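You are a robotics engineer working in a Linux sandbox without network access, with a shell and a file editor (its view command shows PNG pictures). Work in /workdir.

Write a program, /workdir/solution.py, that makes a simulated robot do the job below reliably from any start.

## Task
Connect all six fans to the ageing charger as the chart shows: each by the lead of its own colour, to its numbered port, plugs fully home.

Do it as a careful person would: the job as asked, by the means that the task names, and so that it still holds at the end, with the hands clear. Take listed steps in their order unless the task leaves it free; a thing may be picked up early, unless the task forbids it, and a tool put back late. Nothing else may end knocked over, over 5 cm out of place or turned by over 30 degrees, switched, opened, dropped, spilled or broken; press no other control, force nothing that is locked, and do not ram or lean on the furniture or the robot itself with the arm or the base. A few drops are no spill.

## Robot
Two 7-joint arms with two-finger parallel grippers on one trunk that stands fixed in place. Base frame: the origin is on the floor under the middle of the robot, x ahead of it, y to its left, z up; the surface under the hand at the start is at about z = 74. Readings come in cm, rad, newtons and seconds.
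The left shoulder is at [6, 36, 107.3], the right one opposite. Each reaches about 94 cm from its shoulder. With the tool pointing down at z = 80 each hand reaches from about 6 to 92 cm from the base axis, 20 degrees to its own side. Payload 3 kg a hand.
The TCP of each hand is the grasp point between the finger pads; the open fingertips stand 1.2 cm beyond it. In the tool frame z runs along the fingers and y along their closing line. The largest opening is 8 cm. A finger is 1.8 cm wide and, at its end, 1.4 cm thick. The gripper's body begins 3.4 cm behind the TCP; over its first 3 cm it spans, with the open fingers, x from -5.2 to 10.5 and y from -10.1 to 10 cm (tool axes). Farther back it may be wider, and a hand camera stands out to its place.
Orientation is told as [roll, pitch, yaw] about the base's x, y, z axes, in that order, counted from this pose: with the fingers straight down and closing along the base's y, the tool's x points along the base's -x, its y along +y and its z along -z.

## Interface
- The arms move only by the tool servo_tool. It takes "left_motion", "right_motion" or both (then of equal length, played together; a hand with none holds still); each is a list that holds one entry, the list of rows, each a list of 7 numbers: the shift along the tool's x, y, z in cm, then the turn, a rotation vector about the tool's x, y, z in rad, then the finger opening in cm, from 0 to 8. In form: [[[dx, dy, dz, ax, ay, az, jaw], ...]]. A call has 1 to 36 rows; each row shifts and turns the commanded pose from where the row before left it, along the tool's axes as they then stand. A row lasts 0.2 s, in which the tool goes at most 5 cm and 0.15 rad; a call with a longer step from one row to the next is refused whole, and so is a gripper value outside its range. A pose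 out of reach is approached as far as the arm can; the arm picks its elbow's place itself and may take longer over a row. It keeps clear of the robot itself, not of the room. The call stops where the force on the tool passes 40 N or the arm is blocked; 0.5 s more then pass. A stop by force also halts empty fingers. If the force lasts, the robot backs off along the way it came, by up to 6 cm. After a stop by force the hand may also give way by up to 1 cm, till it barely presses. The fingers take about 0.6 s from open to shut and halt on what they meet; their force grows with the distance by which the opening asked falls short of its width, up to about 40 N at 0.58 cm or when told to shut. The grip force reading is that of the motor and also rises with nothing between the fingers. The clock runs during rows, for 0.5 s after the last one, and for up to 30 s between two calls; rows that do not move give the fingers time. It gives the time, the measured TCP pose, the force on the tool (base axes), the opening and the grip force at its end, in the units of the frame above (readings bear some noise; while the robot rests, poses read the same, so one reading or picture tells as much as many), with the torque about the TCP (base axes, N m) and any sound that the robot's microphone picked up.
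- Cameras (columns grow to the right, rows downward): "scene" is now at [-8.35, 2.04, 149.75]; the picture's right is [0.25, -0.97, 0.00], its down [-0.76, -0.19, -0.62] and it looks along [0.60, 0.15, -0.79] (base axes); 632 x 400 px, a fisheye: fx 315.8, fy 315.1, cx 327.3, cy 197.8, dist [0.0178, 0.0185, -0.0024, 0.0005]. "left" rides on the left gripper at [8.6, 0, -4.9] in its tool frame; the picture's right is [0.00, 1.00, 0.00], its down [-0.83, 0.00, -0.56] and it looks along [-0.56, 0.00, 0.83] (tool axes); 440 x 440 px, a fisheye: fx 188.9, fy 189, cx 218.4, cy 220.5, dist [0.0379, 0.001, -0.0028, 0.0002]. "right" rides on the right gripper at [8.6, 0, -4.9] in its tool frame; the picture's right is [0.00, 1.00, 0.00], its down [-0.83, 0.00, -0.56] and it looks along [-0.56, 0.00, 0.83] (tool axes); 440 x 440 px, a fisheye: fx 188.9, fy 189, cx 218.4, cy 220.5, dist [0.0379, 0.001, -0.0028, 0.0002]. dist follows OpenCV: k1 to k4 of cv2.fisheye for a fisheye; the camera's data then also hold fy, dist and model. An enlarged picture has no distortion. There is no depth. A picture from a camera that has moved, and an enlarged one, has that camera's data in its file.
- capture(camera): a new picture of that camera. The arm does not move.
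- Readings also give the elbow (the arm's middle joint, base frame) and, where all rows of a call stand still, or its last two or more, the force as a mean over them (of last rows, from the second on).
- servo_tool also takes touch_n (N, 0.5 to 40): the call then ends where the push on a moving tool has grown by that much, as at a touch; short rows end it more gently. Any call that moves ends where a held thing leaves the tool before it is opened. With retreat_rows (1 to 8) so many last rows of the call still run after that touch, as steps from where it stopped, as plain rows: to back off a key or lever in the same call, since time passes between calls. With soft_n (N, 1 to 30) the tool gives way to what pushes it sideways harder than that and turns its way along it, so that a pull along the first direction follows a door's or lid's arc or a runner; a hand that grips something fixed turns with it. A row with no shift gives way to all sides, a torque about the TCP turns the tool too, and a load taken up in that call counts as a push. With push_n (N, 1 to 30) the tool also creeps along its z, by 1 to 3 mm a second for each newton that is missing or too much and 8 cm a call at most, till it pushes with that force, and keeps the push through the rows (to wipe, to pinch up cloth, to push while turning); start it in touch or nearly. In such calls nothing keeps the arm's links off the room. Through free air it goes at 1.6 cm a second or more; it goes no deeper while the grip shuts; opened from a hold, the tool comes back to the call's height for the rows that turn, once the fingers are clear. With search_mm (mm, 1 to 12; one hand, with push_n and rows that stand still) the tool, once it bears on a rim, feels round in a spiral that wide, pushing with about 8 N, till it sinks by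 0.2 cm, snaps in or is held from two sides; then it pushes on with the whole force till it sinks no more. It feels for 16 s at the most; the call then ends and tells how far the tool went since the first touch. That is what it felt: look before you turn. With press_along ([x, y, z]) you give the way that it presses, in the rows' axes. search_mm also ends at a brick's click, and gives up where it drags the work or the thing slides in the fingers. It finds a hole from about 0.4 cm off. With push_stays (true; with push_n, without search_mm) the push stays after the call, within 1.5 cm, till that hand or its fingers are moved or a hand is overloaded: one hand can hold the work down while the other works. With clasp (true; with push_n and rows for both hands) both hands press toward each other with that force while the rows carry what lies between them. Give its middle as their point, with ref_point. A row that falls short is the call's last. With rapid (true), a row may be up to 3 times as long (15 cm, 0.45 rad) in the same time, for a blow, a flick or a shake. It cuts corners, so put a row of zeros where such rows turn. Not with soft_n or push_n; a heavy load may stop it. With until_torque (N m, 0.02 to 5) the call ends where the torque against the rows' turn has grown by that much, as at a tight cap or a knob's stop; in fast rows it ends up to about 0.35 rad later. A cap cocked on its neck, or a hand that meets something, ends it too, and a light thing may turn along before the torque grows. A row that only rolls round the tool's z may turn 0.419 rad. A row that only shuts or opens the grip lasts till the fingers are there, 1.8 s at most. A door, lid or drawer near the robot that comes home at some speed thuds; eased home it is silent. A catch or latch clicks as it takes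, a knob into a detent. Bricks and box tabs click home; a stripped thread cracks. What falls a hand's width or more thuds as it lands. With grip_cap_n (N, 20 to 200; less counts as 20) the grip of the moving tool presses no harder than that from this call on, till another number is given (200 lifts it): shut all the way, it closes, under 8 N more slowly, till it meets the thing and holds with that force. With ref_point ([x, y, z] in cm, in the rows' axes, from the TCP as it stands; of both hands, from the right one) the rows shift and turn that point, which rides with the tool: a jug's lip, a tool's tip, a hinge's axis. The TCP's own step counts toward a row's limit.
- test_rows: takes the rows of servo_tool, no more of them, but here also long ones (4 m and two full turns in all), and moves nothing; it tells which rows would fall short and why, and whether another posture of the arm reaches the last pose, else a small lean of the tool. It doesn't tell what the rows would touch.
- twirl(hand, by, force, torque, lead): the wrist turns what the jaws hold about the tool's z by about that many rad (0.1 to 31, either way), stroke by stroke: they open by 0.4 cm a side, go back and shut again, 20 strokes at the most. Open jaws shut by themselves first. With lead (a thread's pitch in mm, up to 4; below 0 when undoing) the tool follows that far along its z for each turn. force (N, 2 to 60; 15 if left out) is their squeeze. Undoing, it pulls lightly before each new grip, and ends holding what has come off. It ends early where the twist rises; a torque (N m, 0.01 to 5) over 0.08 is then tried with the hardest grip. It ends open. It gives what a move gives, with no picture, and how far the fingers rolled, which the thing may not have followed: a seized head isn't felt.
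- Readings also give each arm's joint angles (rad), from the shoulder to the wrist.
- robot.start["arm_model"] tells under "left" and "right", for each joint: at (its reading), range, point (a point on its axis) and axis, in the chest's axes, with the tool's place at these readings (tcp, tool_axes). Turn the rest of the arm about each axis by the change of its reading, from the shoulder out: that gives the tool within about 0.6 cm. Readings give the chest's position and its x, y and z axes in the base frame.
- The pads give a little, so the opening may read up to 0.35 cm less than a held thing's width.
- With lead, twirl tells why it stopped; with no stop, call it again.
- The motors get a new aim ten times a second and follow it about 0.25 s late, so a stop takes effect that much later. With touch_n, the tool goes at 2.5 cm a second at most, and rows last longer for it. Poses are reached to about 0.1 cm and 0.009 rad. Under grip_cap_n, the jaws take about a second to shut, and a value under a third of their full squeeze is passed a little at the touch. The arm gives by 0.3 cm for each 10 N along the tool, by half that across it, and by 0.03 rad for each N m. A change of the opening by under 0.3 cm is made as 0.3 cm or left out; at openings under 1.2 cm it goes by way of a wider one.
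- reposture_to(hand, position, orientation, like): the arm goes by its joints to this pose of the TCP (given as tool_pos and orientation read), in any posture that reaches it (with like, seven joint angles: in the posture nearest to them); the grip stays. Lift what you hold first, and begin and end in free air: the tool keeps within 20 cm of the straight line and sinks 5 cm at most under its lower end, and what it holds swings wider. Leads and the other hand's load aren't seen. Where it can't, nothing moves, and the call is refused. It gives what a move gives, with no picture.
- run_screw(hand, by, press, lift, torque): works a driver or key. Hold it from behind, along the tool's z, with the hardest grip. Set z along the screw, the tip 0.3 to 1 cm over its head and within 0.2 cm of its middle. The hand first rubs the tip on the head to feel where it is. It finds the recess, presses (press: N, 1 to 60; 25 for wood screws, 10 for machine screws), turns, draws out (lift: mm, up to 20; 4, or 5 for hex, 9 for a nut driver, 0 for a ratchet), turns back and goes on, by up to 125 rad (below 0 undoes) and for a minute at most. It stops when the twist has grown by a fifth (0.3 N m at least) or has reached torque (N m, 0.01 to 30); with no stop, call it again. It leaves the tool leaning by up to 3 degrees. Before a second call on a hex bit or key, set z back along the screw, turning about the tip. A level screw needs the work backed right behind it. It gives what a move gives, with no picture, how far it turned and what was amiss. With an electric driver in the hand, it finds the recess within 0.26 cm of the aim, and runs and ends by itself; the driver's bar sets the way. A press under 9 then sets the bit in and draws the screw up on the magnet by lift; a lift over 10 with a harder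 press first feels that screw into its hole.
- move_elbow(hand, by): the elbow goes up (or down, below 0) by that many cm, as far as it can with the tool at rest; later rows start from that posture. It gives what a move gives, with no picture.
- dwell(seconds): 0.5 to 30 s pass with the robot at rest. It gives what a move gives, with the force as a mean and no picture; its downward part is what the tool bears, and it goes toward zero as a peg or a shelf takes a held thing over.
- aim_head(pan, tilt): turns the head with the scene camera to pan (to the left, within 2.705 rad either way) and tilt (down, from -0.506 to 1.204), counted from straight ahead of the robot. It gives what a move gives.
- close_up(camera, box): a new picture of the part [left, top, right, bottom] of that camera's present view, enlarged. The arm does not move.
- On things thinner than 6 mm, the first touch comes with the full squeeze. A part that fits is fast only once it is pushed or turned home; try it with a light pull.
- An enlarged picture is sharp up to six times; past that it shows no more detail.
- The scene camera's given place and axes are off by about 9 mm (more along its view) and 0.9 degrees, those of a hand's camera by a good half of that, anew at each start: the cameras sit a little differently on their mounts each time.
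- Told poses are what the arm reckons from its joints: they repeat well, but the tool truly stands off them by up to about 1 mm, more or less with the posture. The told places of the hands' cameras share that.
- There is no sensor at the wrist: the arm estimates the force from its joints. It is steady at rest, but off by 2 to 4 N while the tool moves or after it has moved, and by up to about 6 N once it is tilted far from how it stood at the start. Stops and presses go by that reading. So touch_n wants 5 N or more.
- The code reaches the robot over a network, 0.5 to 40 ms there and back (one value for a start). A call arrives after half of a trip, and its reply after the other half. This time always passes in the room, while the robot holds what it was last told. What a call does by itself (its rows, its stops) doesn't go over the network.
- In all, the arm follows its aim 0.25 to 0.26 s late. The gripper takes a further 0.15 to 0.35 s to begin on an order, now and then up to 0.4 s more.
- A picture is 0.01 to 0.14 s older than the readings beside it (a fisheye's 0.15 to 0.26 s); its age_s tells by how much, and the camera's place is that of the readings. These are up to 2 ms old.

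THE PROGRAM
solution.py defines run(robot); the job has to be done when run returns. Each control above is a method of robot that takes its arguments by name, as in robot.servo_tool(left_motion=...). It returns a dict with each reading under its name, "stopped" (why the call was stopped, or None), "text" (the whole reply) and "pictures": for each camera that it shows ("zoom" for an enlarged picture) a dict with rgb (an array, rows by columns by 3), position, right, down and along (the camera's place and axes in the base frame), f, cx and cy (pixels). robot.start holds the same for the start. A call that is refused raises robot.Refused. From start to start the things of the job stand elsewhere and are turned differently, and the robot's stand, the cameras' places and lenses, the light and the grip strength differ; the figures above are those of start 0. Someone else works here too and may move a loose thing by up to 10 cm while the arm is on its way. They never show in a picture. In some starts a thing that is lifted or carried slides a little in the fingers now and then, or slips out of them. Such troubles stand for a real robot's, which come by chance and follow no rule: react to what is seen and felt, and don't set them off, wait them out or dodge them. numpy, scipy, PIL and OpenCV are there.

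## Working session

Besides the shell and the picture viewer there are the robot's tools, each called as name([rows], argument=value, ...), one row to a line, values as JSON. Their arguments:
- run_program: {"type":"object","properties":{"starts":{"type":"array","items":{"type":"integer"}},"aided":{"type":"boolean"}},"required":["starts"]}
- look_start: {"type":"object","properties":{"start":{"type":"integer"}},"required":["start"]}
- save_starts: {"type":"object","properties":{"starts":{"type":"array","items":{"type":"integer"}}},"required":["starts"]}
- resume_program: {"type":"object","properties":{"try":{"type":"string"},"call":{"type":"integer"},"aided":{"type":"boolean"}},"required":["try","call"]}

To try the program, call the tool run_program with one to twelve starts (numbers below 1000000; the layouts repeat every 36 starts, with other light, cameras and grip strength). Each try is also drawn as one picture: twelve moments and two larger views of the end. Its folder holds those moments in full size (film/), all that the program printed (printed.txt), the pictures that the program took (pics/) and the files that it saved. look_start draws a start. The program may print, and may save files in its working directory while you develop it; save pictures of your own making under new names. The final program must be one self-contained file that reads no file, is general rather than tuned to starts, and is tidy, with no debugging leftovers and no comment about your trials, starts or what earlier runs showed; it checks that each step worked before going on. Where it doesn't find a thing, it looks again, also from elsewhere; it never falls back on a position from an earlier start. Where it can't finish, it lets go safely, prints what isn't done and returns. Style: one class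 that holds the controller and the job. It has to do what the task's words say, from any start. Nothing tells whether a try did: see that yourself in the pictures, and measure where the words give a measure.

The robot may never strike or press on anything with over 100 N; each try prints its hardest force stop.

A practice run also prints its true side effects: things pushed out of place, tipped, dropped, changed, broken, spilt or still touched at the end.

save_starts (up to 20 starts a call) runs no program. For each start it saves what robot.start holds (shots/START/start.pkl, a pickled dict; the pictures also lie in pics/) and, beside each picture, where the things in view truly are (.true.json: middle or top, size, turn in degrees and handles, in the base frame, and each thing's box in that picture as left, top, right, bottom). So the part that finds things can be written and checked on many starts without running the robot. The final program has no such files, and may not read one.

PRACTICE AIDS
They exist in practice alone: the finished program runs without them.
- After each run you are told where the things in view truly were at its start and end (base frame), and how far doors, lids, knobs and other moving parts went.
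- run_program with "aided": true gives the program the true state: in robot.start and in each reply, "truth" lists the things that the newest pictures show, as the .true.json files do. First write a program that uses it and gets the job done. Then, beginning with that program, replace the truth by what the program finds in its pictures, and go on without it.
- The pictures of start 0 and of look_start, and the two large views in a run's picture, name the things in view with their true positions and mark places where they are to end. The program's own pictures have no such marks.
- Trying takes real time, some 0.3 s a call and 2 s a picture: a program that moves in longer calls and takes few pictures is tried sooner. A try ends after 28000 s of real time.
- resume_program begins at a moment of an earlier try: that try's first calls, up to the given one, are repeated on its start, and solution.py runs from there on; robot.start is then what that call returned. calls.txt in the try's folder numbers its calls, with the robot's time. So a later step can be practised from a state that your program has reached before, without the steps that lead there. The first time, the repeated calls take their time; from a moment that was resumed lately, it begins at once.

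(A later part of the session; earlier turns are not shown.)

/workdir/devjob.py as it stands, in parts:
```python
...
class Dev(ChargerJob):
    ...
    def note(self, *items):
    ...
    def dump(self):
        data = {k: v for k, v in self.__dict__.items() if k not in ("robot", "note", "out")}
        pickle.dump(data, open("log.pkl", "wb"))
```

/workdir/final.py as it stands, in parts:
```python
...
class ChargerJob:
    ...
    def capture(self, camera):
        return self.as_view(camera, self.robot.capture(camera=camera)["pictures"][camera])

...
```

View /workdir/tmp/m.png

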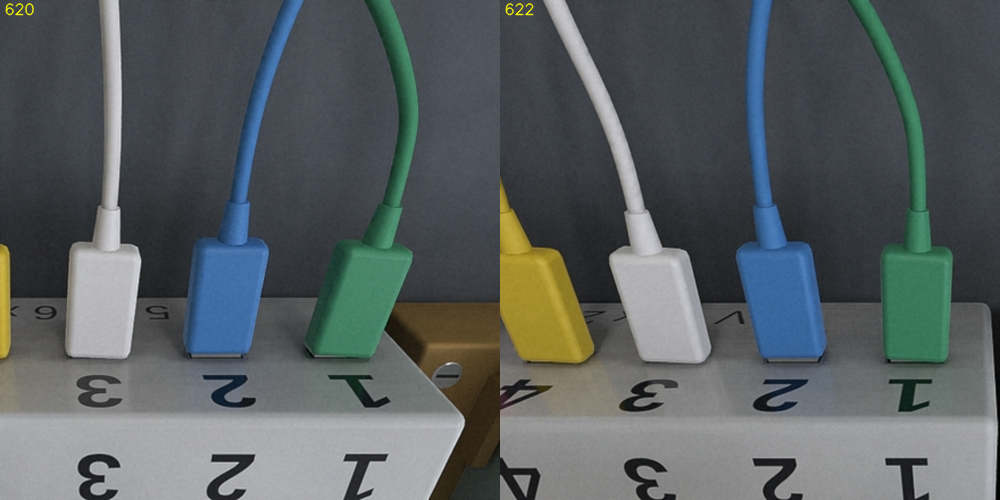

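```bash
cd /workdir && sed -n 1,64p solution.py && sed -n 1195,1485p solution.py && ls runs/077_start1868 && tail -40 runs/077_start1868/calls.txt
```

```text
"""Connects six fans to the ageing charger, as the chart behind it shows.

Lengths are in cm. Poses are 4 x 4 matrices with x ahead, y to the left and z up:
the bench's origin lies on the table under the middle of the charger's face, a hand's at its
TCP, a port's in its mouth and a plug's in the middle of its body, with x toward the metal.
"""
import collections
import contextlib
import functools
import itertools

import cv2
import numpy as np
from scipy import ndimage
from scipy.optimize import least_squares, linear_sum_assignment
from scipy.spatial.transform import Rotation

# The robot
HANDS = ("left", "right")
SIDE = {"left": 1, "right": -1}
TOOL_AXES = np.diag([-1.0, 1.0, -1.0])
FINGER_TIP, FINGER_WIDTH, FINGER_THICKNESS, PAD_TOP = 1.2, 1.8, 1.65, 0.6
WRIST_REACH, WRIST_RANGE = 70.5, (-3.0, 1.9)
TABLE_Z = 74.0

# The leads: the wide plug goes into the charger, the narrow one into the fan
ENDS = ("wide", "narrow")
PLUG_SIZE = {"wide": (2.6, 1.6, 0.8), "narrow": (2.35, 1.2, 0.65)}
ROUNDING = 0.15
METAL = {"wide": 0.9, "narrow": 0.65}
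LEAD_COLOURS = {"blue": (0.8, 1.3, 1.85), "yellow": (2.4, 2.0, 0.58), "green": (0.8, 1.55, 1.1),
                "purple": (1.38, 1.02, 1.7), "white": (2.5, 2.35, 2.2), "pink": (2.2, 1.33, 1.5)}
COLOURS = tuple(LEAD_COLOURS)

# The bench, in its own axes, and the chart's digits as 5 x 8 patterns of ink
PORT_SIZE = {"wide": (1.33, 0.58), "narrow": (0.96, 0.38)}
RECESS = {"wide": 0.0, "narrow": 0.15}
CHARGER_PORTS = [(0.0, y, 4.0) for y in (7.5, 4.5, 1.5, -1.5, -4.5, -7.5)]
FAN_PORTS = [(0.0, y, 5.0) for y in (28.5, 21.5, 14.5, -14.5, -21.5, -28.5)]
FAN_COLOURS = {"blue": (0.95, 1.01, 1.04), "yellow": (1.24, 1.08, 0.67), "green": (0.94, 1.08, 0.99),
               "purple": (1.01, 0.96, 1.03), "white": (1.04, 1.0, 0.96), "pink": (1.19, 0.91, 0.9)}
CHART_X = 15.0
DIGITS = ("15982 99993 24994 02995 02996 01898 01899 01799", "49960 99794 98395 22594 02980 18920 49854 69999",
          "49961 99695 33496 00993 11497 79199 59799 17994", "18981 29991 39891 58593 86593 98896 66798 00295",
          "99992 89662 79651 69796 23198 79289 59798 16884", "48861 88694 98152 99772 79797 79298 59698 17994")

# Looking: the head's (pan, tilt), a hand camera's (distance, bearing, elevation), and labels of pixels
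HEAD_VIEWS = ((0.0, 0.8), (0.3, 0.75), (-0.3, 0.75), (0.0, 0.55), (0.0, 1.0))
CHARGER_VIEWS = ((30, 0, 0.7), (23, -0.2, 0.7), (18, 0.4, 0.65), (15, -0.2, 1.0), (18, -0.9, 0.65),
                 (27, -0.3, 0.8), (21, 0.1, 0.55), (25, 0.3, 0.6))
RACK_VIEWS = ((17, 0, 0.6), (20, -0.3, 0.6), (14, 0.2, 0.7))
BARE, ITSELF, UNSEEN = -1, -2, -3
CELL = 0.12

# Handling: heights over the table, grips, the (roll, height) that tips a cable off a finger, and patience
SAFE_HEIGHT, CARRY_HEIGHT, LAY_HEIGHT = 10.5, 8.0, 1.4
LOW_TIP, HIGH_TIP = 0.12, 0.42
REAR_HOLD, CABLE_HOLD, LONG_TRAIL = -1.8, -3.0, 10.0
ON_EDGE, POOR_GRIP = 0.65, 6.5
SKEWS = (0, 0.15, -0.15, 0.3, -0.3, 0.6, -0.6, 0.85, -0.85, 1.1, -1.1)
TIPS = ((0.8, 11), (1.1, 13), (1.3, 14), (1.3, 17))
STILL = 4
ATTEMPTS, ROUNDS = 16, 12

                if share > best[1] + 0.15:
                    best = inverse(fingers) @ plug, share
                elif best[0] is None:
                    best = held, best[1]
        return best[0], view

    def push_on(self, hand, goal, first, limit, rim=-np.inf):
        """Pushes toward a pose in short steps, steering against the arm's give, till a plug snaps in or meets the rim.

        Returns the depth that it reached before the push grew hard enough to slide a plug in the fingers.
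        """
        ahead, trim, hardest, gently = self.bench[:3, 0], np.zeros(3), 0, first
        self.snapped = False
        for depth in np.arange(first, 1.9, 0.25):
            force = self.force(hand)
            miss = (goal - self.hand_pose(hand))[:3, 3] + 0.02 * (force - np.clip(force, -3, 3))
            trim += 0.75 * (miss - ahead * (miss @ ahead))
            stopped = self.move(hand, pose(*ahead * depth + trim) @ goal, step=0.13, settle=1, pressing=True)
            reached, hardest = (self.hand_pose(hand) - goal)[:3, 3] @ ahead, max(hardest, -self.force(hand) @ ahead)
            if hardest < 20:
                gently = reached
            too_hard = hardest > (11.5 if reached < rim else limit)
            if stopped or too_hard or reached > 0.45 or (self.snapped and depth > 0.5):
                break
        self.move(hand, pose(*ahead * (reached + 0.15)) @ goal, step=0.5, settle=1, pressing=True)
        return gently

    def push_in(self, hand, key, held, port):
        """Pushes the held plug into the port from just before it; returns whether it is in far enough to stay."""
        metal = METAL[key[1]]
        goal = port @ pose(x=-PLUG_SIZE[key[1]][0] / 2) @ inverse(held)

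        def at(depth):
            return pose(*port[:3, 0] * depth) @ goal

        self.move(hand, at(-metal - 0.5), step=0.8, settle=2)
        depth = self.push_on(hand, goal, -metal, 25, 0.18 - metal)
        if self.snapped or (key[1] == "wide" and depth > -0.5):
            return True
        self.move(hand, at(-metal - 1.5), step=0.5, settle=1, pressing=True)
        return False

    def withdraw(self, hand, key):
        """Slides the fingers off the plug in its port, presses it home if it has not snapped in yet, and rises."""
        opening = PLUG_SIZE[key[1]][1] + (0.2 if self.has_neighbour(key) else 0.6)
        self.set_jaw(hand, max(self.state[hand + "_grip_width"] + 0.33, opening))
        if self.has_neighbour(key) or not self.snapped:
            back = placed(inverse(self.behind(key, 0.9)), self.aim[hand][:3, 3])[0]
            self.move(hand, self.drawn_back(self.aim[hand], back), step=0.4, settle=1, pressing=True)
            if not self.snapped:
                self.press_back(hand, key, True)
                self.in_doubt |= not self.snapped
        self.rise(hand)

    def fit_to_push(self, key, held):
        most = 0.65 if self.has_neighbour(key) else 2.3
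        return np.abs(angles(held)).max() < 0.23 and 0.15 < self.overlap(key[1], held) < most

    def plug_in(self, hand, key, held):
        """Takes the held plug to its port and pushes it in; returns whether it is home."""
        kind = key[1]
        port = self.bench @ self.ports[key]
        standoff = port @ pose(x=-2.1 - METAL[kind] - PLUG_SIZE[kind][0] / 2)
        if self.move(hand, lifted(standoff @ inverse(held), CARRY_HEIGHT), step=3):
            return False
        for rise in (0.08, 0.25, -0.08):
            if self.move(hand, standoff @ inverse(held), step=1.5, settle=STILL) or not self.holding(hand, kind):
                return False
            held, view = self.measure_held(hand, key, held, port)
            if held is None or not self.fit_to_push(key, held):
                return False
            mouth = self.find_port(view, port[:3, 3], kind, (0.35, 0.3))
            shift = np.zeros(3) if mouth is None else mouth - port[:3, 3]
            if self.push_in(hand, key, held, pose(*shift) @ port @ pose(z=rise)):
                self.withdraw(hand, key)
                return True
        return False

    def behind(self, key, gap):
        """The pose of the hand with the fingers that far behind a plug in its port."""
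        return self.home(key) @ pose(-PLUG_SIZE[key[1]][0] / 2 - FINGER_WIDTH / 2 - gap, 0, 0.8)

    def press_back(self, hand, key, firmly):
        """Presses on the back of a plug in its port, with a finger either side of its sleeve."""
        self.move(hand, self.behind(key, 0.9), step=0.4, settle=1, pressing=True)
        self.set_jaw(hand, 0.72)
        self.push_on(hand, self.behind(key, 0), -0.25, 27 if firmly else 12)
        self.move(hand, self.behind(key, 0.7), step=0.6, settle=1, pressing=True)
        self.set_jaw(hand, 1.4)

    def press_home(self, hand, key, plug):
        """Comes down astride the cable of a plug that was seen at this pose in its port, and presses it home."""
        self.use(hand)
        self.presses[key] += 1
        cable = placed(plug, [-PLUG_SIZE[key[1]][0] / 2 - FINGER_WIDTH / 2 - 1, 0, 0])
        before = pose(*cable, yaw=angles(self.bench)[2]) @ pose(z=0.8)
        way = self.raised(hand, SAFE_HEIGHT), lifted(before, SAFE_HEIGHT), before @ pose(z=2.5)
        if not (self.move(hand, *way, jaw=1.6) or self.move(hand, before, step=0.4, touch_n=7, settle=1)):
            self.press_back(hand, key, self.seat_error(key, plug)[0] > 0.05)
        self.rise(hand)

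    def seat_error(self, key, plug):
        """How far a plug stands out of its port, how far beside its middle, and how far it is askew."""
        off, nose = inverse(self.home(key)) @ plug, [PLUG_SIZE[key[1]][0] / 2, 0, 0]
        front = placed(off, nose) - nose
        return -front[0], np.abs(front[1:]).max(), np.abs(angles(off)[1:]).max()

    def fit_seated(self, views, key):
        """The pose of a plug in its port, judged by its rear; None if it isn't there."""
        home = self.home(key)
        likes = [self.likeness(view, home, key) for view in views]
        if any(like is None for like in likes):
            return None
        for out in (0, 0.55):
            plug, share = self.fit_plug(views, likes, home @ pose(x=-out), key[1], [0.3, 0.1, 0.1, 0.05, 0.1, 0.1],
                                        lambda points: placed(inverse(home), points)[:, 0] > 0.3)
            if share > 0.5 and self.seat_error(key, plug)[1] < 0.5:
                return plug
        return None

    def check_group(self, keys, ports, distance, sides):
        """Looks at the plugs in a group of ports and marks those that need a press; returns those it doesn't see."""
        middle = np.mean(ports, 0) - [1.5, 0, 0]
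        hand = min(HANDS, key=lambda hand: self.overreach(hand, self.bench @ pose(*middle)))
        self.use(hand)
        views, unseen = [], []
        for aside in sides:
            self.hover(hand, placed(self.bench, [-distance, middle[1] + aside, 18]))
            views.append(self.close_up(hand, [self.box(self.home(key), [-3, 2], [-2, 2], [0]) for key in keys]))
        for key in keys:
            plug = self.fit_seated(views, key)
            if plug is None:
                unseen.append(key)
                continue
            out, _, askew = self.seat_error(key, plug)
            if max(out - 0.05, askew - 0.08) > 0.04 * self.presses[key]:
                self.slack[key] = hand, plug
        return unseen

    def check_ports(self):
        """Looks at all plugs that should be in, twice where in doubt; a missing one will be sought below its port."""
        self.slack, self.in_doubt = {}, False
        for ports in (FAN_PORTS[:3], CHARGER_PORTS[:3], CHARGER_PORTS[3:], FAN_PORTS[3:]):
            keys = [key for key in self.seated if tuple(self.ports[key][:3, 3]) in ports]
            for distance, sides in ((6, (-4, 4)), (10, (-7, 7))):
                if keys:
                    keys = self.check_group(keys, ports, distance, sides)
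            for key in keys:
                self.seated.remove(key)
                self.plugs[key] = levelled(self.home(key) @ pose(x=-2), 0.4)

    # ---------------------------------------------------------------- the job

    def choose_hand(self, key):
        def cost(hand):
            grip = levelled(self.plugs[key], LAY_HEIGHT) @ pose(x=self.holds_for(key)[0])
            pick, port = self.overreach(hand, grip), self.overreach(hand, self.home(key))
            faults = 40 * (self.unable.get(key) == hand) + 20 * (pick > 0.8)
            faults += 15 * (not self.wrist_turns(hand, grip)) + 10 * (not self.reaches_port(hand, key))
            return faults + max(pick, port, -4) - 1.5 * (hand == self.active) + 0.01 * port

        return min(HANDS, key=cost)

    def hindrance(self, key, other):
        """How much plugging in one plug will drag another about, or hang a cable in the way of taking it."""
        port, plug = self.ports[key][:2, 3], inverse(self.bench) @ self.plugs[key]
        way = placed(plug, [-20, 0, 0])[:2] - port
        share = np.linspace(0, 1, 25)[:, None]
        end = way * 22 / np.linalg.norm(way)
        cable = port + (1 - share) ** 2 * [-3, 0] + 2 * share * (1 - share) * [-13, 0] + share ** 2 * end
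        grip = placed(inverse(self.bench) @ self.plugs[other], [-1, 0, 0])[:2]
        gap = np.linalg.norm(cable - grip, axis=1).min()
        hangs = np.exp(-(gap / 3.5) ** 2) * np.interp(grip[0], [-14, -9], [2.5, 0.7])
        if key[0] == other[0]:
            drags = 0.13 * max(abs(port[1] - plug[1, 3]) - 5, 0) + 0.3 * (key[1] == "wide")
        else:
            drags = 0.3 * ((grip[1] - port[1]) * (grip[1] - plug[1, 3]) < 0)
        return hangs + drags * np.interp(grip[0], [-13, -7], [0.8, 1.5])

    def next_plug(self):
        """The first plug of the order that hangs the fewest cables over plugs that are still loose."""
        keys = frozenset(key for key in self.plugs if self.attempts[key] < ATTEMPTS)
        hindrance = {pair: self.hindrance(*pair) for pair in itertools.permutations(keys, 2)}
        neighbours = {key: self.neighbours(key) for key in keys}

        def cost(first, rest):
            hemmed_in = len(neighbours[first] - rest) == 2
            return sum(hindrance[first, other] for other in rest - {first}) + 0.3 * hemmed_in + least(rest - {first})

        @functools.lru_cache(None)
        def least(rest):
            return min((cost(first, rest) for first in rest), default=0)

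        def bother(key):
            other_hand = self.choose_hand(key) != self.active
            return cost(key, keys) + 0.03 * other_hand + 0.7 * max(self.attempts[key] - 3, 0)

        return min(sorted(keys), default=None, key=bother)

    def search_table(self):
        """Looks over the table while a loose plug's place is unknown."""
        for hand in sorted(HANDS, key=lambda hand: hand != self.active):
            if len(self.plugs) + len(self.seated) < len(self.ports):
                self.map_leads(self.look_over(hand))

    def connect(self, key):
        """Makes one attempt at a plug: puts it in, or lays it where it is easier to take."""
        self.attempts[key] += 1
        views, hand = self.inspect(key), self.active
        if views is None:
            return
        if np.linalg.norm((self.plugs[key] - self.home(key))[:3, 3]) < 1:
            return self.seat(key)
        course, others = self.surroundings(views, self.plugs[key], key)
        for side in self.sides_to_fall(key, course):
            if self.topple(hand, key, side, others):
                return self.toppled[key].append(side)
        self.toppled[key].clear()
        grip = self.choose_grip(hand, key, course, others)
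        if grip is None:
            return
        along, target, opening, direct, others = grip
        rest = levelled(target, LAY_HEIGHT) if direct else self.free_spot(hand, key, target)
        if not self.take(hand, key, along, target, opening, others):
            self.barred[key].append(along)
            return self.let_go(hand)
        lying = inverse(self.hand_pose(hand)) @ self.plugs[key]
        yaw = np.interp(self.overlap(key[1], lying), [0.5, 1], [angles(lying)[2], 0])
        held = pose(lying[0, 3], np.sin(yaw), lying[2, 3], pitch=angles(lying)[1], yaw=yaw)
        ready = direct and self.holding(hand, key[1]) and self.fit_to_push(key, held)
        if not self.lift_out(hand, key, others) and ready and self.plug_in(hand, key, held):
            return self.seat(key)
        self.barred[key] = self.barred[key] + [along] if direct else []
        if self.state[hand + "_grip_width"] < 0.12:
            del self.plugs[key]
            return self.let_go(hand)
        self.plugs[key] = levelled(rest @ pose(x=self.trail(key, target)), 0.4)
        self.lay_down(hand, rest)

    def seat(self, key):
        self.seated.add(key)
        del self.plugs[key]

    def unfinished(self):
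        return [key for key in itertools.product(COLOURS, ENDS) if key not in self.seated or key in self.slack]

    def work(self):
        """Presses home what is slack, plugs in all that is loose, and checks the ports."""
        for key, (hand, plug) in self.slack.items():
            self.press_home(hand, key, plug)
        self.search_table()
        while (key := self.next_plug()) is not None:
            self.connect(key)
            if self.in_doubt:
                self.check_ports()
            self.search_table()
        self.check_ports()

    def put_down(self, hand):
        """Leaves whatever the hand holds on the table before the bench."""
        if self.jaw[hand] == 0 and self.state[hand + "_grip_width"] > 0.12:
            self.move(hand, self.drawn_back(self.aim[hand], 2), step=1)
            self.lay_down(hand, levelled(self.aim[hand], LAY_HEIGHT))
        else:
            self.let_go(hand)

    def guarded(self, step):
        """Runs a step of the job; if that breaks off, the hand at work lets go safely."""
        try:
            return step()
        except Exception as trouble:
            print(f"A step broke off: {trouble!r}")
                self.put_down(self.active)
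            return False

    def run(self):
        if any(self.guarded(self.survey) for _ in range(3)):
            for _ in range(ROUNDS):
                if any(self.attempts[key] < ATTEMPTS for key in self.unfinished()):
                    self.guarded(self.work)
        if self.active:
            self.guarded(functools.partial(self.park, self.active))
        for colour, kind in self.unfinished():
            print(f"Not done: the {colour} lead is not fully home in {'the charger' if kind == 'wide' else 'its fan'}.")
        if not self.unfinished():
            print("All six fans are connected as the chart shows.")


def run(robot):
    ChargerJob(robot).run()
calls.txt
film
film.png
pics
printed.txt
solution.py
593 828.3 s servo_tool
594 829.3 s servo_tool
595 831.0 s servo_tool
596 832.1 s servo_tool
597 834.3 s servo_tool
598 837.8 s servo_tool
599 839.7 s servo_tool
600 839.8 s close_up
601 841.2 s servo_tool
602 842.7 s servo_tool
603 843.9 s servo_tool
604 845.0 s servo_tool
605 846.1 s servo_tool
606 847.3 s servo_tool
607 848.4 s servo_tool
608 849.5 s servo_tool
609 850.5 s servo_tool
610 852.1 s servo_tool
611 853.7 s servo_tool
612 854.8 s servo_tool
613 854.8 s close_up
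614 858.8 s servo_tool
615 862.3 s servo_tool
616 862.4 s close_up
617 864.3 s servo_tool
618 864.3 s close_up
619 867.3 s servo_tool
620 867.4 s close_up
621 869.3 s servo_tool
622 869.4 s close_up
623 873.3 s servo_tool
624 877.2 s servo_tool
625 877.3 s close_up
626 879.2 s servo_tool
627 879.3 s close_up
628 882.3 s servo_tool
629 882.3 s close_up
630 884.3 s servo_tool
631 884.3 s close_up
632 888.1 s servo_tool
```

```bash
cd /workdir && cat mkres.py && cat build.sh && cat mkfinal.py && cat t3.py && sed -n 98,255p solution.py && cat runs/077_start1868/printed.txt
```

```text
# mkres.py run call tail : build a resume program
import sys,pickle,subprocess,glob
run,call,tail=sys.argv[1],int(sys.argv[2]),sys.argv[3]
d=pickle.load(open(f'runs/{run}/log.pkl','rb'))
print(sorted(d['snaps']))
open('tmp/tail.py','w').write(f'\nBLOB = "{d["snaps"][call]}"\n'+open(tail).read())
subprocess.run(['./build.sh','tmp/tail.py'])
#!/bin/bash
# build.sh [tail]  -> job.py (always) and solution.py (job.py + dev tail + tail)
cd /workdir; cat src/*.py > job.py; cat job.py devtail.py > devjob.py; cat devjob.py $1 > solution.py
import re, ast, subprocess, glob
text = "".join(open(f).read() for f in sorted(glob.glob("src/*.py")))
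lines = [l for l in text.split("\n") if not re.match(r"\s*self\.note\(", l)]
text = "\n".join(lines).rstrip("\n") + "\n\n\ndef run(robot):\n    ChargerJob(robot).run()\n"
tree = ast.parse(text)
open("final.py", "w").write(text)
assert "note" not in re.sub(r"notes those", "", text)
# unused locals, constants, methods, attributes
for fn in ast.walk(tree):
    if isinstance(fn, ast.FunctionDef):
        stores = {n.id for n in ast.walk(fn) if isinstance(n, ast.Name) and isinstance(n.ctx, ast.Store)} | {a.arg for a in fn.args.args}
        loads = {n.id for n in ast.walk(fn) if isinstance(n, ast.Name) and isinstance(n.ctx, ast.Load)}
        if stores - loads - {"_"}: print(fn.name, "unused", stores - loads - {"_"})
        if fn.name not in ("__init__",) and len(re.findall(r"\b" + fn.name + r"\b", text)) < 2: print("method unused", fn.name)
for name in set(re.findall(r"\b[A-Z][A-Z_]{2,}\b", text)):
    if len(re.findall(r"\b" + name + r"\b", text)) < 2: print("const", name)
for name in set(re.findall(r"self\.(\w+)", text)):
    if len(re.findall(r"self\." + name + r"\b", text)) < 2 and f"def {name}(" not in text: print("attr", name)
print(len(text.split("\n")), "lines; longest", max(map(len, text.split("\n"))), "; over 130:", sum(len(l) > 130 for l in text.split("\n")))


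def run(robot):
    job = Dev(robot)
    t0 = time.time()
    try:
        job.tag = "survey"
        job.run()
        job.tag = "end"
        job.close_up("scene", job.box(job.bench, [-30, 5], [-36, 36], [0]), job.capture("scene"))
        print("seated", len(job.seated), "attempts", sum(job.attempts.values()), "real", round(time.time() - t0))
    finally:
        job.dump()

class ChargerJob:
    def __init__(self, robot):
        self.robot = robot
        self.state = robot.start
        self.aim = {hand: self.hand_pose(hand) for hand in HANDS}
        self.jaw = {hand: 8.0 for hand in HANDS}
        self.snapped = self.in_doubt = False
        self.shoulders = {hand: np.add(robot.start["chest position"], robot.start["arm_model"][hand]["point"][0])
                          for hand in HANDS}
        self.posture = {hand: [float(angle) for angle in robot.start[hand + "_joint angles"]] for hand in HANDS}
        self.lens = {hand: robot.start["pictures"][hand] for hand in HANDS}
        self.mount = {hand: inverse(self.aim[hand]) @ self.told_pose(self.lens[hand]) for hand in HANDS}
        self.mount_error = {camera: np.eye(4) for camera in HANDS + ("scene",)}
        self.balance = {camera: np.ones(3, np.float32) for camera in self.mount_error}
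        self.bench = None
        self.benches = {}
        self.ports = {}
        self.plugs = {}
        self.seated = set()
        self.barred = collections.defaultdict(list)
        self.attempts = collections.Counter()
        self.missed = collections.defaultdict(list)
        self.awkward = collections.defaultdict(list)
        self.presses = collections.Counter()
        self.toppled = collections.defaultdict(list)
        self.unable = {}
        self.slack = {}
        self.chart = {}
        self.active = None

    # ---------------------------------------------------------------- arms

    def call(self, control, **arguments):
        self.state = getattr(self.robot, control)(**arguments)
        self.snapped |= "snap" in str(self.state.get("heard"))
        self.in_doubt |= "pop" in str(self.state.get("heard"))
        return self.state["stopped"]

    def hand_pose(self, hand):
        return pose(*self.state[hand + "_tool_pos"], *self.state[hand + "_orientation"])

    def force(self, hand):
        return np.array(self.state[hand + "_ft_force"])

    def rows(self, hand, targets, step, turn):
        """The rows that lead through the poses; a wide turn goes the way round that the wrist allows."""
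        here, rows, targets = self.aim[hand].copy(), [], list(targets)
        while targets:
            turning = (self.wrist_angle(hand, targets[0]) - self.wrist_angle(hand, here)) * SIDE[hand]
            detour = pose(*here[:3, 3], *angles(here) + [0, 0, np.sign(turning)])
            target = detour if abs(turning) > 2 else targets.pop(0)
            shift = target[:3, 3] - here[:3, 3]
            spin = Rotation.from_matrix(here[:3, :3].T @ target[:3, :3]).as_rotvec()
            count = int(max(1, np.ceil(np.linalg.norm(shift) / step), np.ceil(np.linalg.norm(spin) / turn)))
            axes = here[:3, :3]
            for _ in range(count):
                rows.append([*(TOOL_AXES @ axes.T @ shift / count), *(TOOL_AXES @ spin / count), self.jaw[hand]])
                axes = axes @ Rotation.from_rotvec(spin / count).as_matrix()
            here = target
        return [[float(value) for value in row] for row in rows]

    def move(self, hand, *targets, jaw=None, step=4.8, turn=0.145, settle=0, pressing=False, **options):
        """Moves through the poses; returns why it was stopped, or None."""
        if jaw is not None:
            self.jaw[hand] = float(np.clip(jaw, 0, 8))
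        rows = self.rows(hand, targets, step, turn) + [[0.0] * 6 + [self.jaw[hand]]] * settle
        for first in range(0, len(rows), 36):
            stopped = self.call("servo_tool", **{hand + "_motion": [rows[first:first + 36]]}, **options)
            if stopped:
                if "blocked" in stopped:
                    self.call("move_elbow", hand=hand, by=20)
                self.aim[hand] = self.hand_pose(hand)
                return stopped
        if targets:
            self.aim[hand] = targets[-1]
        if pressing or self.arrived(hand):
            return None
        self.call("dwell", seconds=1)
        if self.arrived(hand):
            return None
        self.aim[hand] = self.hand_pose(hand)
        return "fell short"

    def arrived(self, hand):
        off = inverse(self.aim[hand]) @ self.hand_pose(hand)
        return np.linalg.norm(off[:3, 3]) < 0.85 and np.linalg.norm(angles(off)) < 0.04

    def overreach(self, hand, target):
        """By how much the wrist would have to go beyond its easy reach for this pose."""
        x, y, z = placed(inverse(target), self.shoulders[hand]) - [0, 0, 20.7]
        return np.hypot(np.hypot(x, y) - 8.8, z) - WRIST_REACH

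    def wrist_angle(self, hand, target):
        """The angle of the arm's last joint that gives the hand this heading."""
        x, y, _ = target[:3, 3] - self.shoulders[hand]
        least = np.mean(WRIST_RANGE) - np.pi
        return ((angles(target)[2] - np.arctan2(y, x)) * SIDE[hand] - least) % (2 * np.pi) + least

    def wrist_turns(self, hand, target):
        return WRIST_RANGE[0] < self.wrist_angle(hand, target) < WRIST_RANGE[1]

    def within_reach(self, hand, target):
        """The pose, drawn toward the arm's own side of the trunk as far as its reach asks."""
        while self.overreach(hand, target) > 0 and target[0, 3] > 30:
            target = pose(-0.4, 0.2 * SIDE[hand]) @ target
        return target

    def set_jaw(self, hand, opening):
        self.move(hand, jaw=opening, settle=1, pressing=True)
        return self.state[hand + "_grip_width"]

    def ease_open(self, hand, opening):
        """Opens the fingers in small steps; returns why they were stopped, or None."""
        width = self.state[hand + "_grip_width"]
        for step in np.linspace(width, opening, max(1, int((opening - width) / 0.45)) + 1)[1:]:
            if stopped := self.move(hand, jaw=step, settle=1, pressing=True):
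                return stopped
        return None

    def raised(self, hand, height):
        return lifted(self.aim[hand], height)

    def travel(self, hand, target, height):
        """Rises and goes through free air to a pose, in a new posture if need be; returns whether it got near."""
        def near():
            off = inverse(target) @ self.hand_pose(hand)
            return np.linalg.norm(off[:3, 3]) < 8 and np.linalg.norm(angles(off)) < 0.3

        stopped = self.move(hand, self.raised(hand, height), target, settle=STILL)
        if stopped and "limit" in stopped:
            raise RuntimeError(f"the {hand} hand met something")
        if not near():
            target = lifted(target, 20)
            self.move(hand, self.raised(hand, 20))
            with contextlib.suppress(self.robot.Refused):
                self.call("reposture_to", hand=hand, position=target[:3, 3].tolist(),
                          orientation=angles(target).tolist(), like=self.posture[hand])
                self.aim[hand] = self.hand_pose(hand)
        self.aim[hand] = pose(*(self.hand_pose(hand) - self.aim[hand])[:3, 3] / 2) @ self.aim[hand]
        return near()

    def park(self, hand):
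        if not self.travel(hand, pose(44, 47 * SIDE[hand], TABLE_Z + 26), 17):
            raise RuntimeError(f"the {hand} arm can't make way")
        if self.active == hand:
            self.active = None

    def use(self, hand):
        if self.active not in (None, hand):
            self.park(self.active)
        self.active = hand
        self.bench = self.benches.get(hand, self.bench)

    # ---------------------------------------------------------------- cameras

    @staticmethod
    def told_pose(picture):
All six fans are connected as the chart shows.
```

```bash
cd /workdir && ls src tmp | head -150 && cat dev.py | head -60 && cat devjob.py | head -120
```

```text
src:
00_head.py
10_arms.py
20_survey.py
30_find.py
40_fit.py
50_grasp.py
60_insert.py
70_job.py

tmp:
a371.py
a371b.py
b.py
ba1.py
ba2.py
ch.py
choices.py
cmp.py
cmp2.py
col.py
collect.py
dg.py
e1.py
e2.py
e3.py
e4.py
e5.py
edge.py
eq.py
f1.py
f2.py
f3.py
f4.py
fans.pkl
final_v12.py
final_v14.py
g1.py
g2.py
g3.py
g4.py
gripcases.pkl
gripchoices.pkl
grips.py
h1.py
h2.py
h3.py
h4.py
h5.py
last.py
lay.py
m.png
m1.png
m2.png
o
oldjob.py
outs.py
p1.py
p2.py
p3.py
p4.py
patch.txt
pink.py
r1.py
r2.py
r3.py
r3.txt
r4.py
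reach.py
rect.py
rollfit.py
s1.py
s2.py
scenes.pkl
src_v1
src_v10
src_v11
src_v12
src_v13
src_v14
src_v2
src_v3
src_v4
src_v5
src_v6
src_v7
src_v8
src_v9
st1.py
sv.py
tail.py
tidy1.py
x0.npy
import numpy as np, json, cv2
from PIL import Image
def load(path):
    d=json.load(open(path.replace('.png','.json')))
    d={k:(np.array(v) if isinstance(v,list) else v) for k,v in d.items()}
    d['rgb']=np.array(Image.open(path).convert('RGB'))
    return d
def ray(p,u,v):
    x=(u-p['cx'])/p['f']; y=(v-p['cy'])/p.get('fy',p['f'])
    if p.get('model')=='fisheye':
        rd=np.hypot(x,y); th=rd; k=p['dist']
        for _ in range(10): th=rd/(1+k[0]*th**2+k[1]*th**4+k[2]*th**6+k[3]*th**8)
        s=np.sin(th)/max(rd,1e-9); d=np.array([x*s,y*s,np.cos(th)])
    else: d=np.array([x,y,1.])
    d=d[0]*p['right']+d[1]*p['down']+d[2]*p['along']
    return d/np.linalg.norm(d)
def onz(p,u,v,z):
    d=ray(p,u,v); return p['position']+d*(z-p['position'][2])/d[2]
def onx(p,u,v,x):
    d=ray(p,u,v); return p['position']+d*(x-p['position'][0])/d[0]
def tri(obs):
    A=np.zeros((3,3)); b=np.zeros(3)
    for p,u,v in obs:
        d=ray(p,u,v); M=np.eye(3)-np.outer(d,d); A+=M; b+=M@p['position']
    return np.linalg.solve(A,b)
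def montage(fs,out,cols=3,scale=1):
    ims=[Image.open(f).convert('RGB') if isinstance(f,str) else Image.fromarray(f) for f in fs]
    W=max(i.size[0] for i in ims);H=max(i.size[1] for i in ims)
    rows=(len(ims)+cols-1)//cols
    m=Image.new('RGB',(W*cols,H*rows))
    for i,im in enumerate(ims): m.paste(im,((i%cols)*W,(i//cols)*H))
    if scale!=1: m=m.resize((int(m.size[0]*scale),int(m.size[1]*scale)),Image.LANCZOS)
    m.save(out)
"""Connects six fans to the ageing charger, as the chart behind it shows.

Lengths are in cm. Poses are 4 x 4 matrices with x ahead, y to the left and z up:
the bench's origin lies on the table under the middle of the charger's face, a hand's at its
TCP, a port's in its mouth and a plug's in the middle of its body, with x toward the metal.
"""
import collections
import contextlib
import functools
import itertools

import cv2
import numpy as np
from scipy import ndimage
from scipy.optimize import least_squares, linear_sum_assignment
from scipy.spatial.transform import Rotation

# The robot
HANDS = ("left", "right")
SIDE = {"left": 1, "right": -1}
TOOL_AXES = np.diag([-1.0, 1.0, -1.0])
FINGER_TIP, FINGER_WIDTH, FINGER_THICKNESS, PAD_TOP = 1.2, 1.8, 1.65, 0.6
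WRIST_REACH, WRIST_RANGE = 70.5, (-3.0, 1.9)
TABLE_Z = 74.0

# The leads: the wide plug goes into the charger, the narrow one into the fan
ENDS = ("wide", "narrow")
PLUG_SIZE = {"wide": (2.6, 1.6, 0.8), "narrow": (2.35, 1.2, 0.65)}
ROUNDING = 0.15
METAL = {"wide": 0.9, "narrow": 0.65}
LEAD_COLOURS = {"blue": (0.8, 1.3, 1.85), "yellow": (2.4, 2.0, 0.58), "green": (0.8, 1.55, 1.1),
                "purple": (1.38, 1.02, 1.7), "white": (2.5, 2.35, 2.2), "pink": (2.2, 1.33, 1.5)}
COLOURS = tuple(LEAD_COLOURS)

# The bench, in its own axes, and the chart's digits as 5 x 8 patterns of ink
PORT_SIZE = {"wide": (1.33, 0.58), "narrow": (0.96, 0.38)}
RECESS = {"wide": 0.0, "narrow": 0.15}
CHARGER_PORTS = [(0.0, y, 4.0) for y in (7.5, 4.5, 1.5, -1.5, -4.5, -7.5)]
FAN_PORTS = [(0.0, y, 5.0) for y in (28.5, 21.5, 14.5, -14.5, -21.5, -28.5)]
FAN_COLOURS = {"blue": (0.95, 1.01, 1.04), "yellow": (1.24, 1.08, 0.67), "green": (0.94, 1.08, 0.99),
               "purple": (1.01, 0.96, 1.03), "white": (1.04, 1.0, 0.96), "pink": (1.19, 0.91, 0.9)}
CHART_X = 15.0
DIGITS = ("15982 99993 24994 02995 02996 01898 01899 01799", "49960 99794 98395 22594 02980 18920 49854 69999",
          "49961 99695 33496 00993 11497 79199 59799 17994", "18981 29991 39891 58593 86593 98896 66798 00295",
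          "99992 89662 79651 69796 23198 79289 59798 16884", "48861 88694 98152 99772 79797 79298 59698 17994")

# Looking: the head's (pan, tilt), a hand camera's (distance, bearing, elevation), and labels of pixels
HEAD_VIEWS = ((0.0, 0.8), (0.3, 0.75), (-0.3, 0.75), (0.0, 0.55), (0.0, 1.0))
CHARGER_VIEWS = ((30, 0, 0.7), (23, -0.2, 0.7), (18, 0.4, 0.65), (15, -0.2, 1.0), (18, -0.9, 0.65),
                 (27, -0.3, 0.8), (21, 0.1, 0.55), (25, 0.3, 0.6))
RACK_VIEWS = ((17, 0, 0.6), (20, -0.3, 0.6), (14, 0.2, 0.7))
BARE, ITSELF, UNSEEN = -1, -2, -3
CELL = 0.12

# Handling: heights over the table, grips, the (roll, height) that tips a cable off a finger, and patience
SAFE_HEIGHT, CARRY_HEIGHT, LAY_HEIGHT = 10.5, 8.0, 1.4
LOW_TIP, HIGH_TIP = 0.12, 0.42
REAR_HOLD, CABLE_HOLD, LONG_TRAIL = -1.8, -3.0, 10.0
ON_EDGE, POOR_GRIP = 0.65, 6.5
SKEWS = (0, 0.15, -0.15, 0.3, -0.3, 0.6, -0.6, 0.85, -0.85, 1.1, -1.1)
TIPS = ((0.8, 11), (1.1, 13), (1.3, 14), (1.3, 17))
STILL = 4
ATTEMPTS, ROUNDS = 16, 12


def pose(x=0.0, y=0.0, z=0.0, roll=0.0, pitch=0.0, yaw=0.0):
    matrix = np.eye(4)
    matrix[:3, :3] = Rotation.from_euler("xyz", [roll, pitch, yaw]).as_matrix()
    matrix[:3, 3] = x, y, z
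    return matrix


def angles(matrix):
    return Rotation.from_matrix(matrix[:3, :3]).as_euler("xyz")


def placed(matrix, points):
    return np.asarray(points, float) @ matrix[:3, :3].T + matrix[:3, 3]


def inverse(matrix):
    return np.linalg.inv(matrix)


def lifted(matrix, height):
    """The pose, raised to at least that height over the table."""
    return pose(z=max(0, TABLE_Z + height - matrix[2, 3])) @ matrix


def levelled(matrix, height):
    """The pose, set upright at that height over the table."""
    return pose(*matrix[:2, 3], TABLE_Z + height, yaw=angles(matrix)[2])


def grid(*axes):
    return np.stack(np.meshgrid(*axes, indexing="ij"), -1)


class ChargerJob:
    def __init__(self, robot):
        self.robot = robot
        self.state = robot.start
        self.aim = {hand: self.hand_pose(hand) for hand in HANDS}
        self.jaw = {hand: 8.0 for hand in HANDS}
        self.snapped = self.in_doubt = False
        self.shoulders = {hand: np.add(robot.start["chest position"], robot.start["arm_model"][hand]["point"][0])
                          for hand in HANDS}
        self.posture = {hand: [float(angle) for angle in robot.start[hand + "_joint angles"]] for hand in HANDS}
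        self.lens = {hand: robot.start["pictures"][hand] for hand in HANDS}
        self.mount = {hand: inverse(self.aim[hand]) @ self.told_pose(self.lens[hand]) for hand in HANDS}
        self.mount_error = {camera: np.eye(4) for camera in HANDS + ("scene",)}
        self.balance = {camera: np.ones(3, np.float32) for camera in self.mount_error}
        self.bench = None
        self.benches = {}
        self.ports = {}
        self.plugs = {}
        self.seated = set()
        self.barred = collections.defaultdict(list)
        self.attempts = collections.Counter()
        self.missed = collections.defaultdict(list)
```

```bash
cd /workdir && cat devtail.py && cat > solution.py <<'EOF'
import json
def run(robot):
    print(robot.start["text"])
    r = robot.capture(camera="scene")
    for t in r.get("truth", []):
        print(json.dumps(t, default=str))
EOF
```

```text
import pickle, time, zlib, base64, copy
np.set_printoptions(precision=3, suppress=True, linewidth=200)


class Dev(ChargerJob):
    def __init__(self, robot):
        super().__init__(robot)
        self.calls = 0
        self.begin(robot)

    def begin(self, robot):
        self.robot, self.state = robot, robot.start
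        self.log, self.snaps, self.tag = [], {}, ""
        self.out = open("notes.txt", "w")

    @classmethod
    def resumed(cls, robot, blob):
        job = cls.__new__(cls)
        job.__dict__.update(pickle.loads(zlib.decompress(base64.b64decode(blob))))
        job.begin(robot)
        return job

    def snap(self):
        data = {k: v for k, v in self.__dict__.items() if k not in ("robot", "note", "out", "log", "snaps", "state", "survey")}
        data["lens"] = {h: dict(l, rgb=np.zeros_like(l["rgb"])) for h, l in self.lens.items()}
        self.snaps[self.calls] = base64.b64encode(zlib.compress(pickle.dumps(data))).decode()

    def call(self, control, **arguments):
        self.calls += 1
        stopped = super().call(control, **arguments)
        if self.state.get("heard") and "snap" not in str(self.state["heard"]):
            self.note("heard", self.state["heard"])
        if stopped:
            self.note("stopped", stopped[:18], "LIMIT" if "limit" in stopped else "touch" if "as much" in stopped else stopped[18:150], arguments.get("touch_n"))
            if "blocked" in stopped and self.active:
                self.note("joints", self.state[self.active + "_joint angles"], self.state[self.active + "_elbow"])
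        return stopped

    def note(self, *items):
        if items[0] == "keep":
            return self.log[-1].update(items[1])
        if items[0] == "=====":
            self.tag = " ".join(items[1])
            items += (self.state["left_elbow"][2], self.state["right_elbow"][2])
            self.snap()
        self.out.write(" ".join(map(str, [f"{self.state['t']:.0f} #{self.calls}", *[round(float(i), 3) if isinstance(i, (float, np.floating)) else i for i in items]])) + '\n')
        self.out.flush()

    def as_view(self, camera, picture):
        view = super().as_view(camera, picture)
        self.calls += 1
        self.log.append(dict(view, tag=self.tag, bench=self.bench, t=self.state["t"], call=self.calls, width=self.state.get(camera + "_grip_width")))
        return view

    def dump(self):
        data = {k: v for k, v in self.__dict__.items() if k not in ("robot", "note", "out")}
        pickle.dump(data, open("log.pkl", "wb"))
```

resume_program(try="077_start1868", call=632, aided=true)

```text
start 1868: the program ran to its end; ended at 888 s after 1 calls; force stops 0; side effects: none; picture: runs/078_start1868/film.png
truly, at the start (base frame, cm): blue charge lead middle [52.0, 31.4, 74.2]; blue wide plug middle [65.8, 29.4, 74.4], turned -90.0 degrees; blue narrow plug middle [65.8, 33.4, 74.4], turned -90.0 degrees; yellow charge lead middle [50.9, 10.4, 74.2]; yellow wide plug middle [64.1, 14.8, 74.4], turned -63.0 degrees; yellow narrow plug middle [62.3, 18.4, 74.4], turned -63.0 degrees; green charge lead middle [49.7, -2.2, 74.3]; green wide plug middle [62.5, 3.0, 74.4], turned -64.0 degrees; green narrow plug middle [60.6, 6.4, 74.4], turned -59.0 degrees; purple charge lead middle [50.2, -6.1, 74.4]; purple wide plug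 middle [64.2, -3.7, 74.4], turned -90.0 degrees; purple narrow plug middle [63.7, -7.7, 74.4], turned -86.0 degrees; white charge lead middle [49.8, -11.8, 74.3]; white wide plug middle [63.7, -12.0, 74.4], turned -100.0 degrees; white narrow plug middle [63.1, -16.0, 74.4], turned -100.0 degrees; pink charge lead middle [47.3, -26.4, 74.2]
truly, at the end (base frame, cm): blue charge lead middle [59.6, 18.9, 76.1]; blue wide plug middle [71.6, 6.5, 78.0], turned -90.0 degrees; blue narrow plug middle [71.9, 30.5, 79.0], turned -90.0 degrees; yellow charge lead middle [59.5, 12.0, 76.1]; yellow wide plug middle [71.7, 0.6, 78.0], turned -93.0 degrees; yellow narrow plug middle [71.9, 23.5, 79.0], turned -90.0 degrees; green charge lead middle [61.8, 6.0, 75.9]; green wide plug middle [71.7, 9.6, 78.0], turned -94.0 degrees; green narrow plug middle [71.9, 16.4, 79.0], turned -89.0 degrees; purple charge lead middle [63.5, -3.8, 75.9]; purple wide plug middle [71.8, -5.5, 78.0], turned -90.0 degrees; purple narrow plug middle [71.9, -12.5, 79.0], turned -90.0 degrees; white charge lead middle [60.3, -7.1, 75.8]; white wide plug middle [71.7, 3.6, 78.0], turned -93.0 degrees; white narrow plug middle [71.9, -19.4, 79.0], turned -91.0 degrees; pink charge lead middle [60.0, -14.7, 75.7]
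0.01, 0.0, 107.29]
chest axes: [[1.0, 0.0, 0.0], [0.0, 1.0, 0.0], [0.0, 0.0, 1.0]]
head pan, tilt: [0.0, 0.801]
{"name": "blue charge lead", "centre": [59.6, 18.9, 76.1], "corners": [[69.6, 6.4, 78.0], [70.1, 30.5, 79.0], [51.0, 21.0, 74.2], [51.1, 17.3, 74.3]], "top_z": 79.0}
{"name": "blue wide plug", "centre": [71.6, 6.5, 78.0], "size": [1.6, 0.8, 4.3], "yaw": -90.0, "tilt": 91, "foot_top_z": [77.5, 78.4]}
{"name": "blue narrow plug", "centre": [71.9, 30.5, 79.0], "size": [1.2, 0.7, 3.8], "yaw": -90.0, "tilt": 90, "foot_top_z": [78.6, 79.4]}
{"name": "yellow charge lead", "centre": [59.5, 12.0, 76.1], "corners": [[69.7, 0.7, 77.9], [70.1, 23.5, 79.0], [51.1, 14.1, 74.2], [51.1, 9.9, 74.3]], "top_z": 79.0}
{"name": "yellow wide plug", "centre": [71.7, 0.6, 78.0], "size": [1.6, 0.8, 4.3], "yaw": -93.0, "tilt": 91, "foot_top_z": [77.5, 78.4]}
{"name": "yellow narrow plug", "centre": [71.9, 23.5, 79.0], "size": [1.2, 0.7, 3.8], "yaw": -90.0, "tilt": 90, "foot_top_z": [78.6, 79.4]}
{"name": "green charge lead", "centre": [61.8, 6.0, 75.9], "corners": [[70.1, 16.4, 79.0], [69.7, 16.3, 78.9], [54.3, -0.7, 74.2], [56.3, -2.3, 74.3]], "top_z": 79.0}
{"name": "green wide plug", "centre": [71.7, 9.6, 78.0], "size": [1.6, 0.8, 4.3], "yaw": -94.0, "tilt": 91, "foot_top_z": [77.5, 78.4]}
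{"name": "green narrow plug", "centre": [71.9, 16.4, 79.0], "size": [1.2, 0.7, 3.8], "yaw": -89.0, "tilt": 91, "foot_top_z": [78.6, 79.4]}
{"name": "purple charge lead", "centre": [63.5, -3.8, 75.9], "corners": [[70.1, -12.5, 79.0], [60.0, 5.3, 75.0], [58.3, 4.1, 75.8], [68.5, -12.4, 78.8]], "top_z": 79.0}
{"name": "purple wide plug", "centre": [71.8, -5.5, 78.0], "size": [1.6, 0.8, 4.3], "yaw": -90.0, "tilt": 89, "foot_top_z": [77.6, 78.5]}
{"name": "purple narrow plug", "centre": [71.9, -12.5, 79.0], "size": [1.2, 0.7, 3.8], "yaw": -90.0, "tilt": 91, "foot_top_z": [78.6, 79.4]}
{"name": "white charge lead", "centre": [60.3, -7.1, 75.8], "corners": [[70.1, -19.4, 79.0], [69.7, 3.7, 78.0], [52.4, -3.9, 74.7], [52.6, -8.4, 74.2]], "top_z": 79.0}
{"name": "white wide plug", "centre": [71.7, 3.6, 78.0], "size": [1.6, 0.8, 4.3], "yaw": -93.0, "tilt": 90, "foot_top_z": [77.6, 78.5]}
{"name": "white narrow plug", "centre": [71.9, -19.4, 79.0], "size": [1.2, 0.7, 3.8], "yaw": -91.0, "tilt": 91, "foot_top_z": [78.6, 79.4]}
{"name": "pink charge lead", "centre": [60.0, -14.7, 75.7], "corners": [[70.1, -26.5, 79.0], [69.7, -2.3, 77.9], [52.1, -12.4, 74.3], [51.9, -16.4, 74.2]], "top_z": 79.0}
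```

```bash
cd /workdir && cp final.py solution.py && grep -n "note(" src/60_insert.py src/70_job.py && cat tmp/outs.py && cat > t16.py <<'EOF'


def run(robot):
    job = Dev(robot)
    try:
        job.tag = "survey"
        job.run()
        job.tag = "end"
        job.note("=====", ("end",))
    finally:
        job.dump()
EOF
./build.sh t16.py && grep -c . solution.py
```

```text
src/60_insert.py:37:        self.note("held", best[1], gap, *((best[0][:3, 3], angles(best[0])) if best[0] is not None else ()), "prior", held[:3, 3], angles(held))
src/60_insert.py:38:        self.note("keep", dict(held=held, fit=held if best[0] is None else best[0], key=key))
src/60_insert.py:54:            self.note("step", depth, (inverse(goal) @ self.hand_pose(hand))[:3, 3], angles(inverse(goal) @ self.hand_pose(hand))[1], self.force(hand), self.snapped)
src/60_insert.py:60:        self.note("push", [gently, hardest], (inverse(goal) @ self.hand_pose(hand))[:3, 3], self.force(hand), "snap" if self.snapped else None)
src/60_insert.py:109:            self.note("mouth", None if mouth is None else mouth - port[:3, 3])
src/60_insert.py:124:        self.note("pressing", key)
src/60_insert.py:155:            self.note("seat", key, share, placed(inverse(home) @ plug, [PLUG_SIZE[key[1]][0] / 2, 0, 0]) - [PLUG_SIZE[key[1]][0] / 2, 0, 0], angles(inverse(home) @ plug))
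src/70_job.py:65:        self.note("keep", dict(plug=self.plugs[key], key=key, seated=set(self.seated)))
src/70_job.py:81:        self.note("took", self.state[hand + "_grip_width"], held[:3, 3])
src/70_job.py:105:            self.note("=====", key)
src/70_job.py:125:            self.note("TROUBLE", __import__("traceback").format_exc())
import glob,re,numpy as np
res={'wide':[],'narrow':[]}
for f in sorted(glob.glob('runs/04[2-9]_*/notes.txt')+glob.glob('runs/03[78]_*/notes.txt')+glob.glob('runs/05*/notes.txt')):
    last={}
    for l in open(f):
        m=re.search(r"seat \('(\w+)', '(\w+)'\) (\S+) \[(.*?)\] \[(.*?)\]",l)
        if m: last[m[1],m[2]]=(float(m[3]),*map(float,m[4].split()),*map(float,m[5].split()))
    for k,v in last.items():
        res[k[1]].append((v[1],f[5:-10],k[0],v[0],max(abs(v[5]),abs(v[6]))))
for k,r in res.items():
    r.sort(); a=np.array([x[0] for x in r])
    print(k,len(a),np.percentile(a,[1,5,10,25,50,75,95,99]).round(3))
    print(r[:16])
1388
```

run_program(starts=[1868])

```text
start 1868: the program ran to its end; ended at 2006 s after 1439 calls; force stops 0; side effects: none; picture: runs/079_start1868/film.png
truly, at the start (base frame, cm): blue charge lead middle [52.0, 31.4, 74.2]; blue wide plug middle [65.8, 29.4, 74.4], turned -90.0 degrees; blue narrow plug middle [65.8, 33.4, 74.4], turned -90.0 degrees; yellow charge lead middle [50.9, 10.4, 74.2]; yellow wide plug middle [64.1, 14.8, 74.4], turned -63.0 degrees; yellow narrow plug middle [62.3, 18.4, 74.4], turned -63.0 degrees; green charge lead middle [49.7, -2.2, 74.3]; green wide plug middle [62.5, 3.0, 74.4], turned -64.0 degrees; green narrow plug middle [60.6, 6.4, 74.4], turned -59.0 degrees; purple charge lead middle [50.2, -6.1, 74.4]; purple wide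 plug middle [64.2, -3.7, 74.4], turned -90.0 degrees; purple narrow plug middle [63.7, -7.7, 74.4], turned -86.0 degrees; white charge lead middle [49.8, -11.8, 74.3]; white wide plug middle [63.7, -12.0, 74.4], turned -100.0 degrees; white narrow plug middle [63.1, -16.0, 74.4], turned -100.0 degrees; pink charge lead middle [47.3, -26.4, 74.2]
truly, at the end (base frame, cm): blue charge lead middle [59.6, 18.8, 76.1]; blue wide plug middle [71.8, 6.5, 78.0], turned -90.0 degrees; blue narrow plug middle [71.9, 30.4, 79.0], turned -90.0 degrees; yellow charge lead middle [59.5, 12.1, 76.0]; yellow wide plug middle [71.7, 0.5, 78.0], turned -90.0 degrees; yellow narrow plug middle [71.9, 23.4, 79.0], turned -90.0 degrees; green charge lead middle [62.5, 5.1, 76.0]; green wide plug middle [71.7, 9.4, 78.0], turned -88.0 degrees; green narrow plug middle [71.9, 16.4, 79.0], turned -89.0 degrees; purple charge lead middle [62.1, -6.5, 75.7]; purple wide plug middle [71.7, -5.6, 78.0], turned -86.0 degrees; purple narrow plug middle [71.9, -12.6, 79.0], turned -90.0 degrees; white charge lead middle [60.9, -7.2, 75.8]; white wide plug middle [71.7, 3.4, 78.0], turned -89.0 degrees; white narrow plug middle [71.9, -19.4, 79.0], turned -91.0 degrees; pink charge lead middle [60.6, -22.7, 75.5]
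Not done: the pink lead is not fully home in the charger.
```

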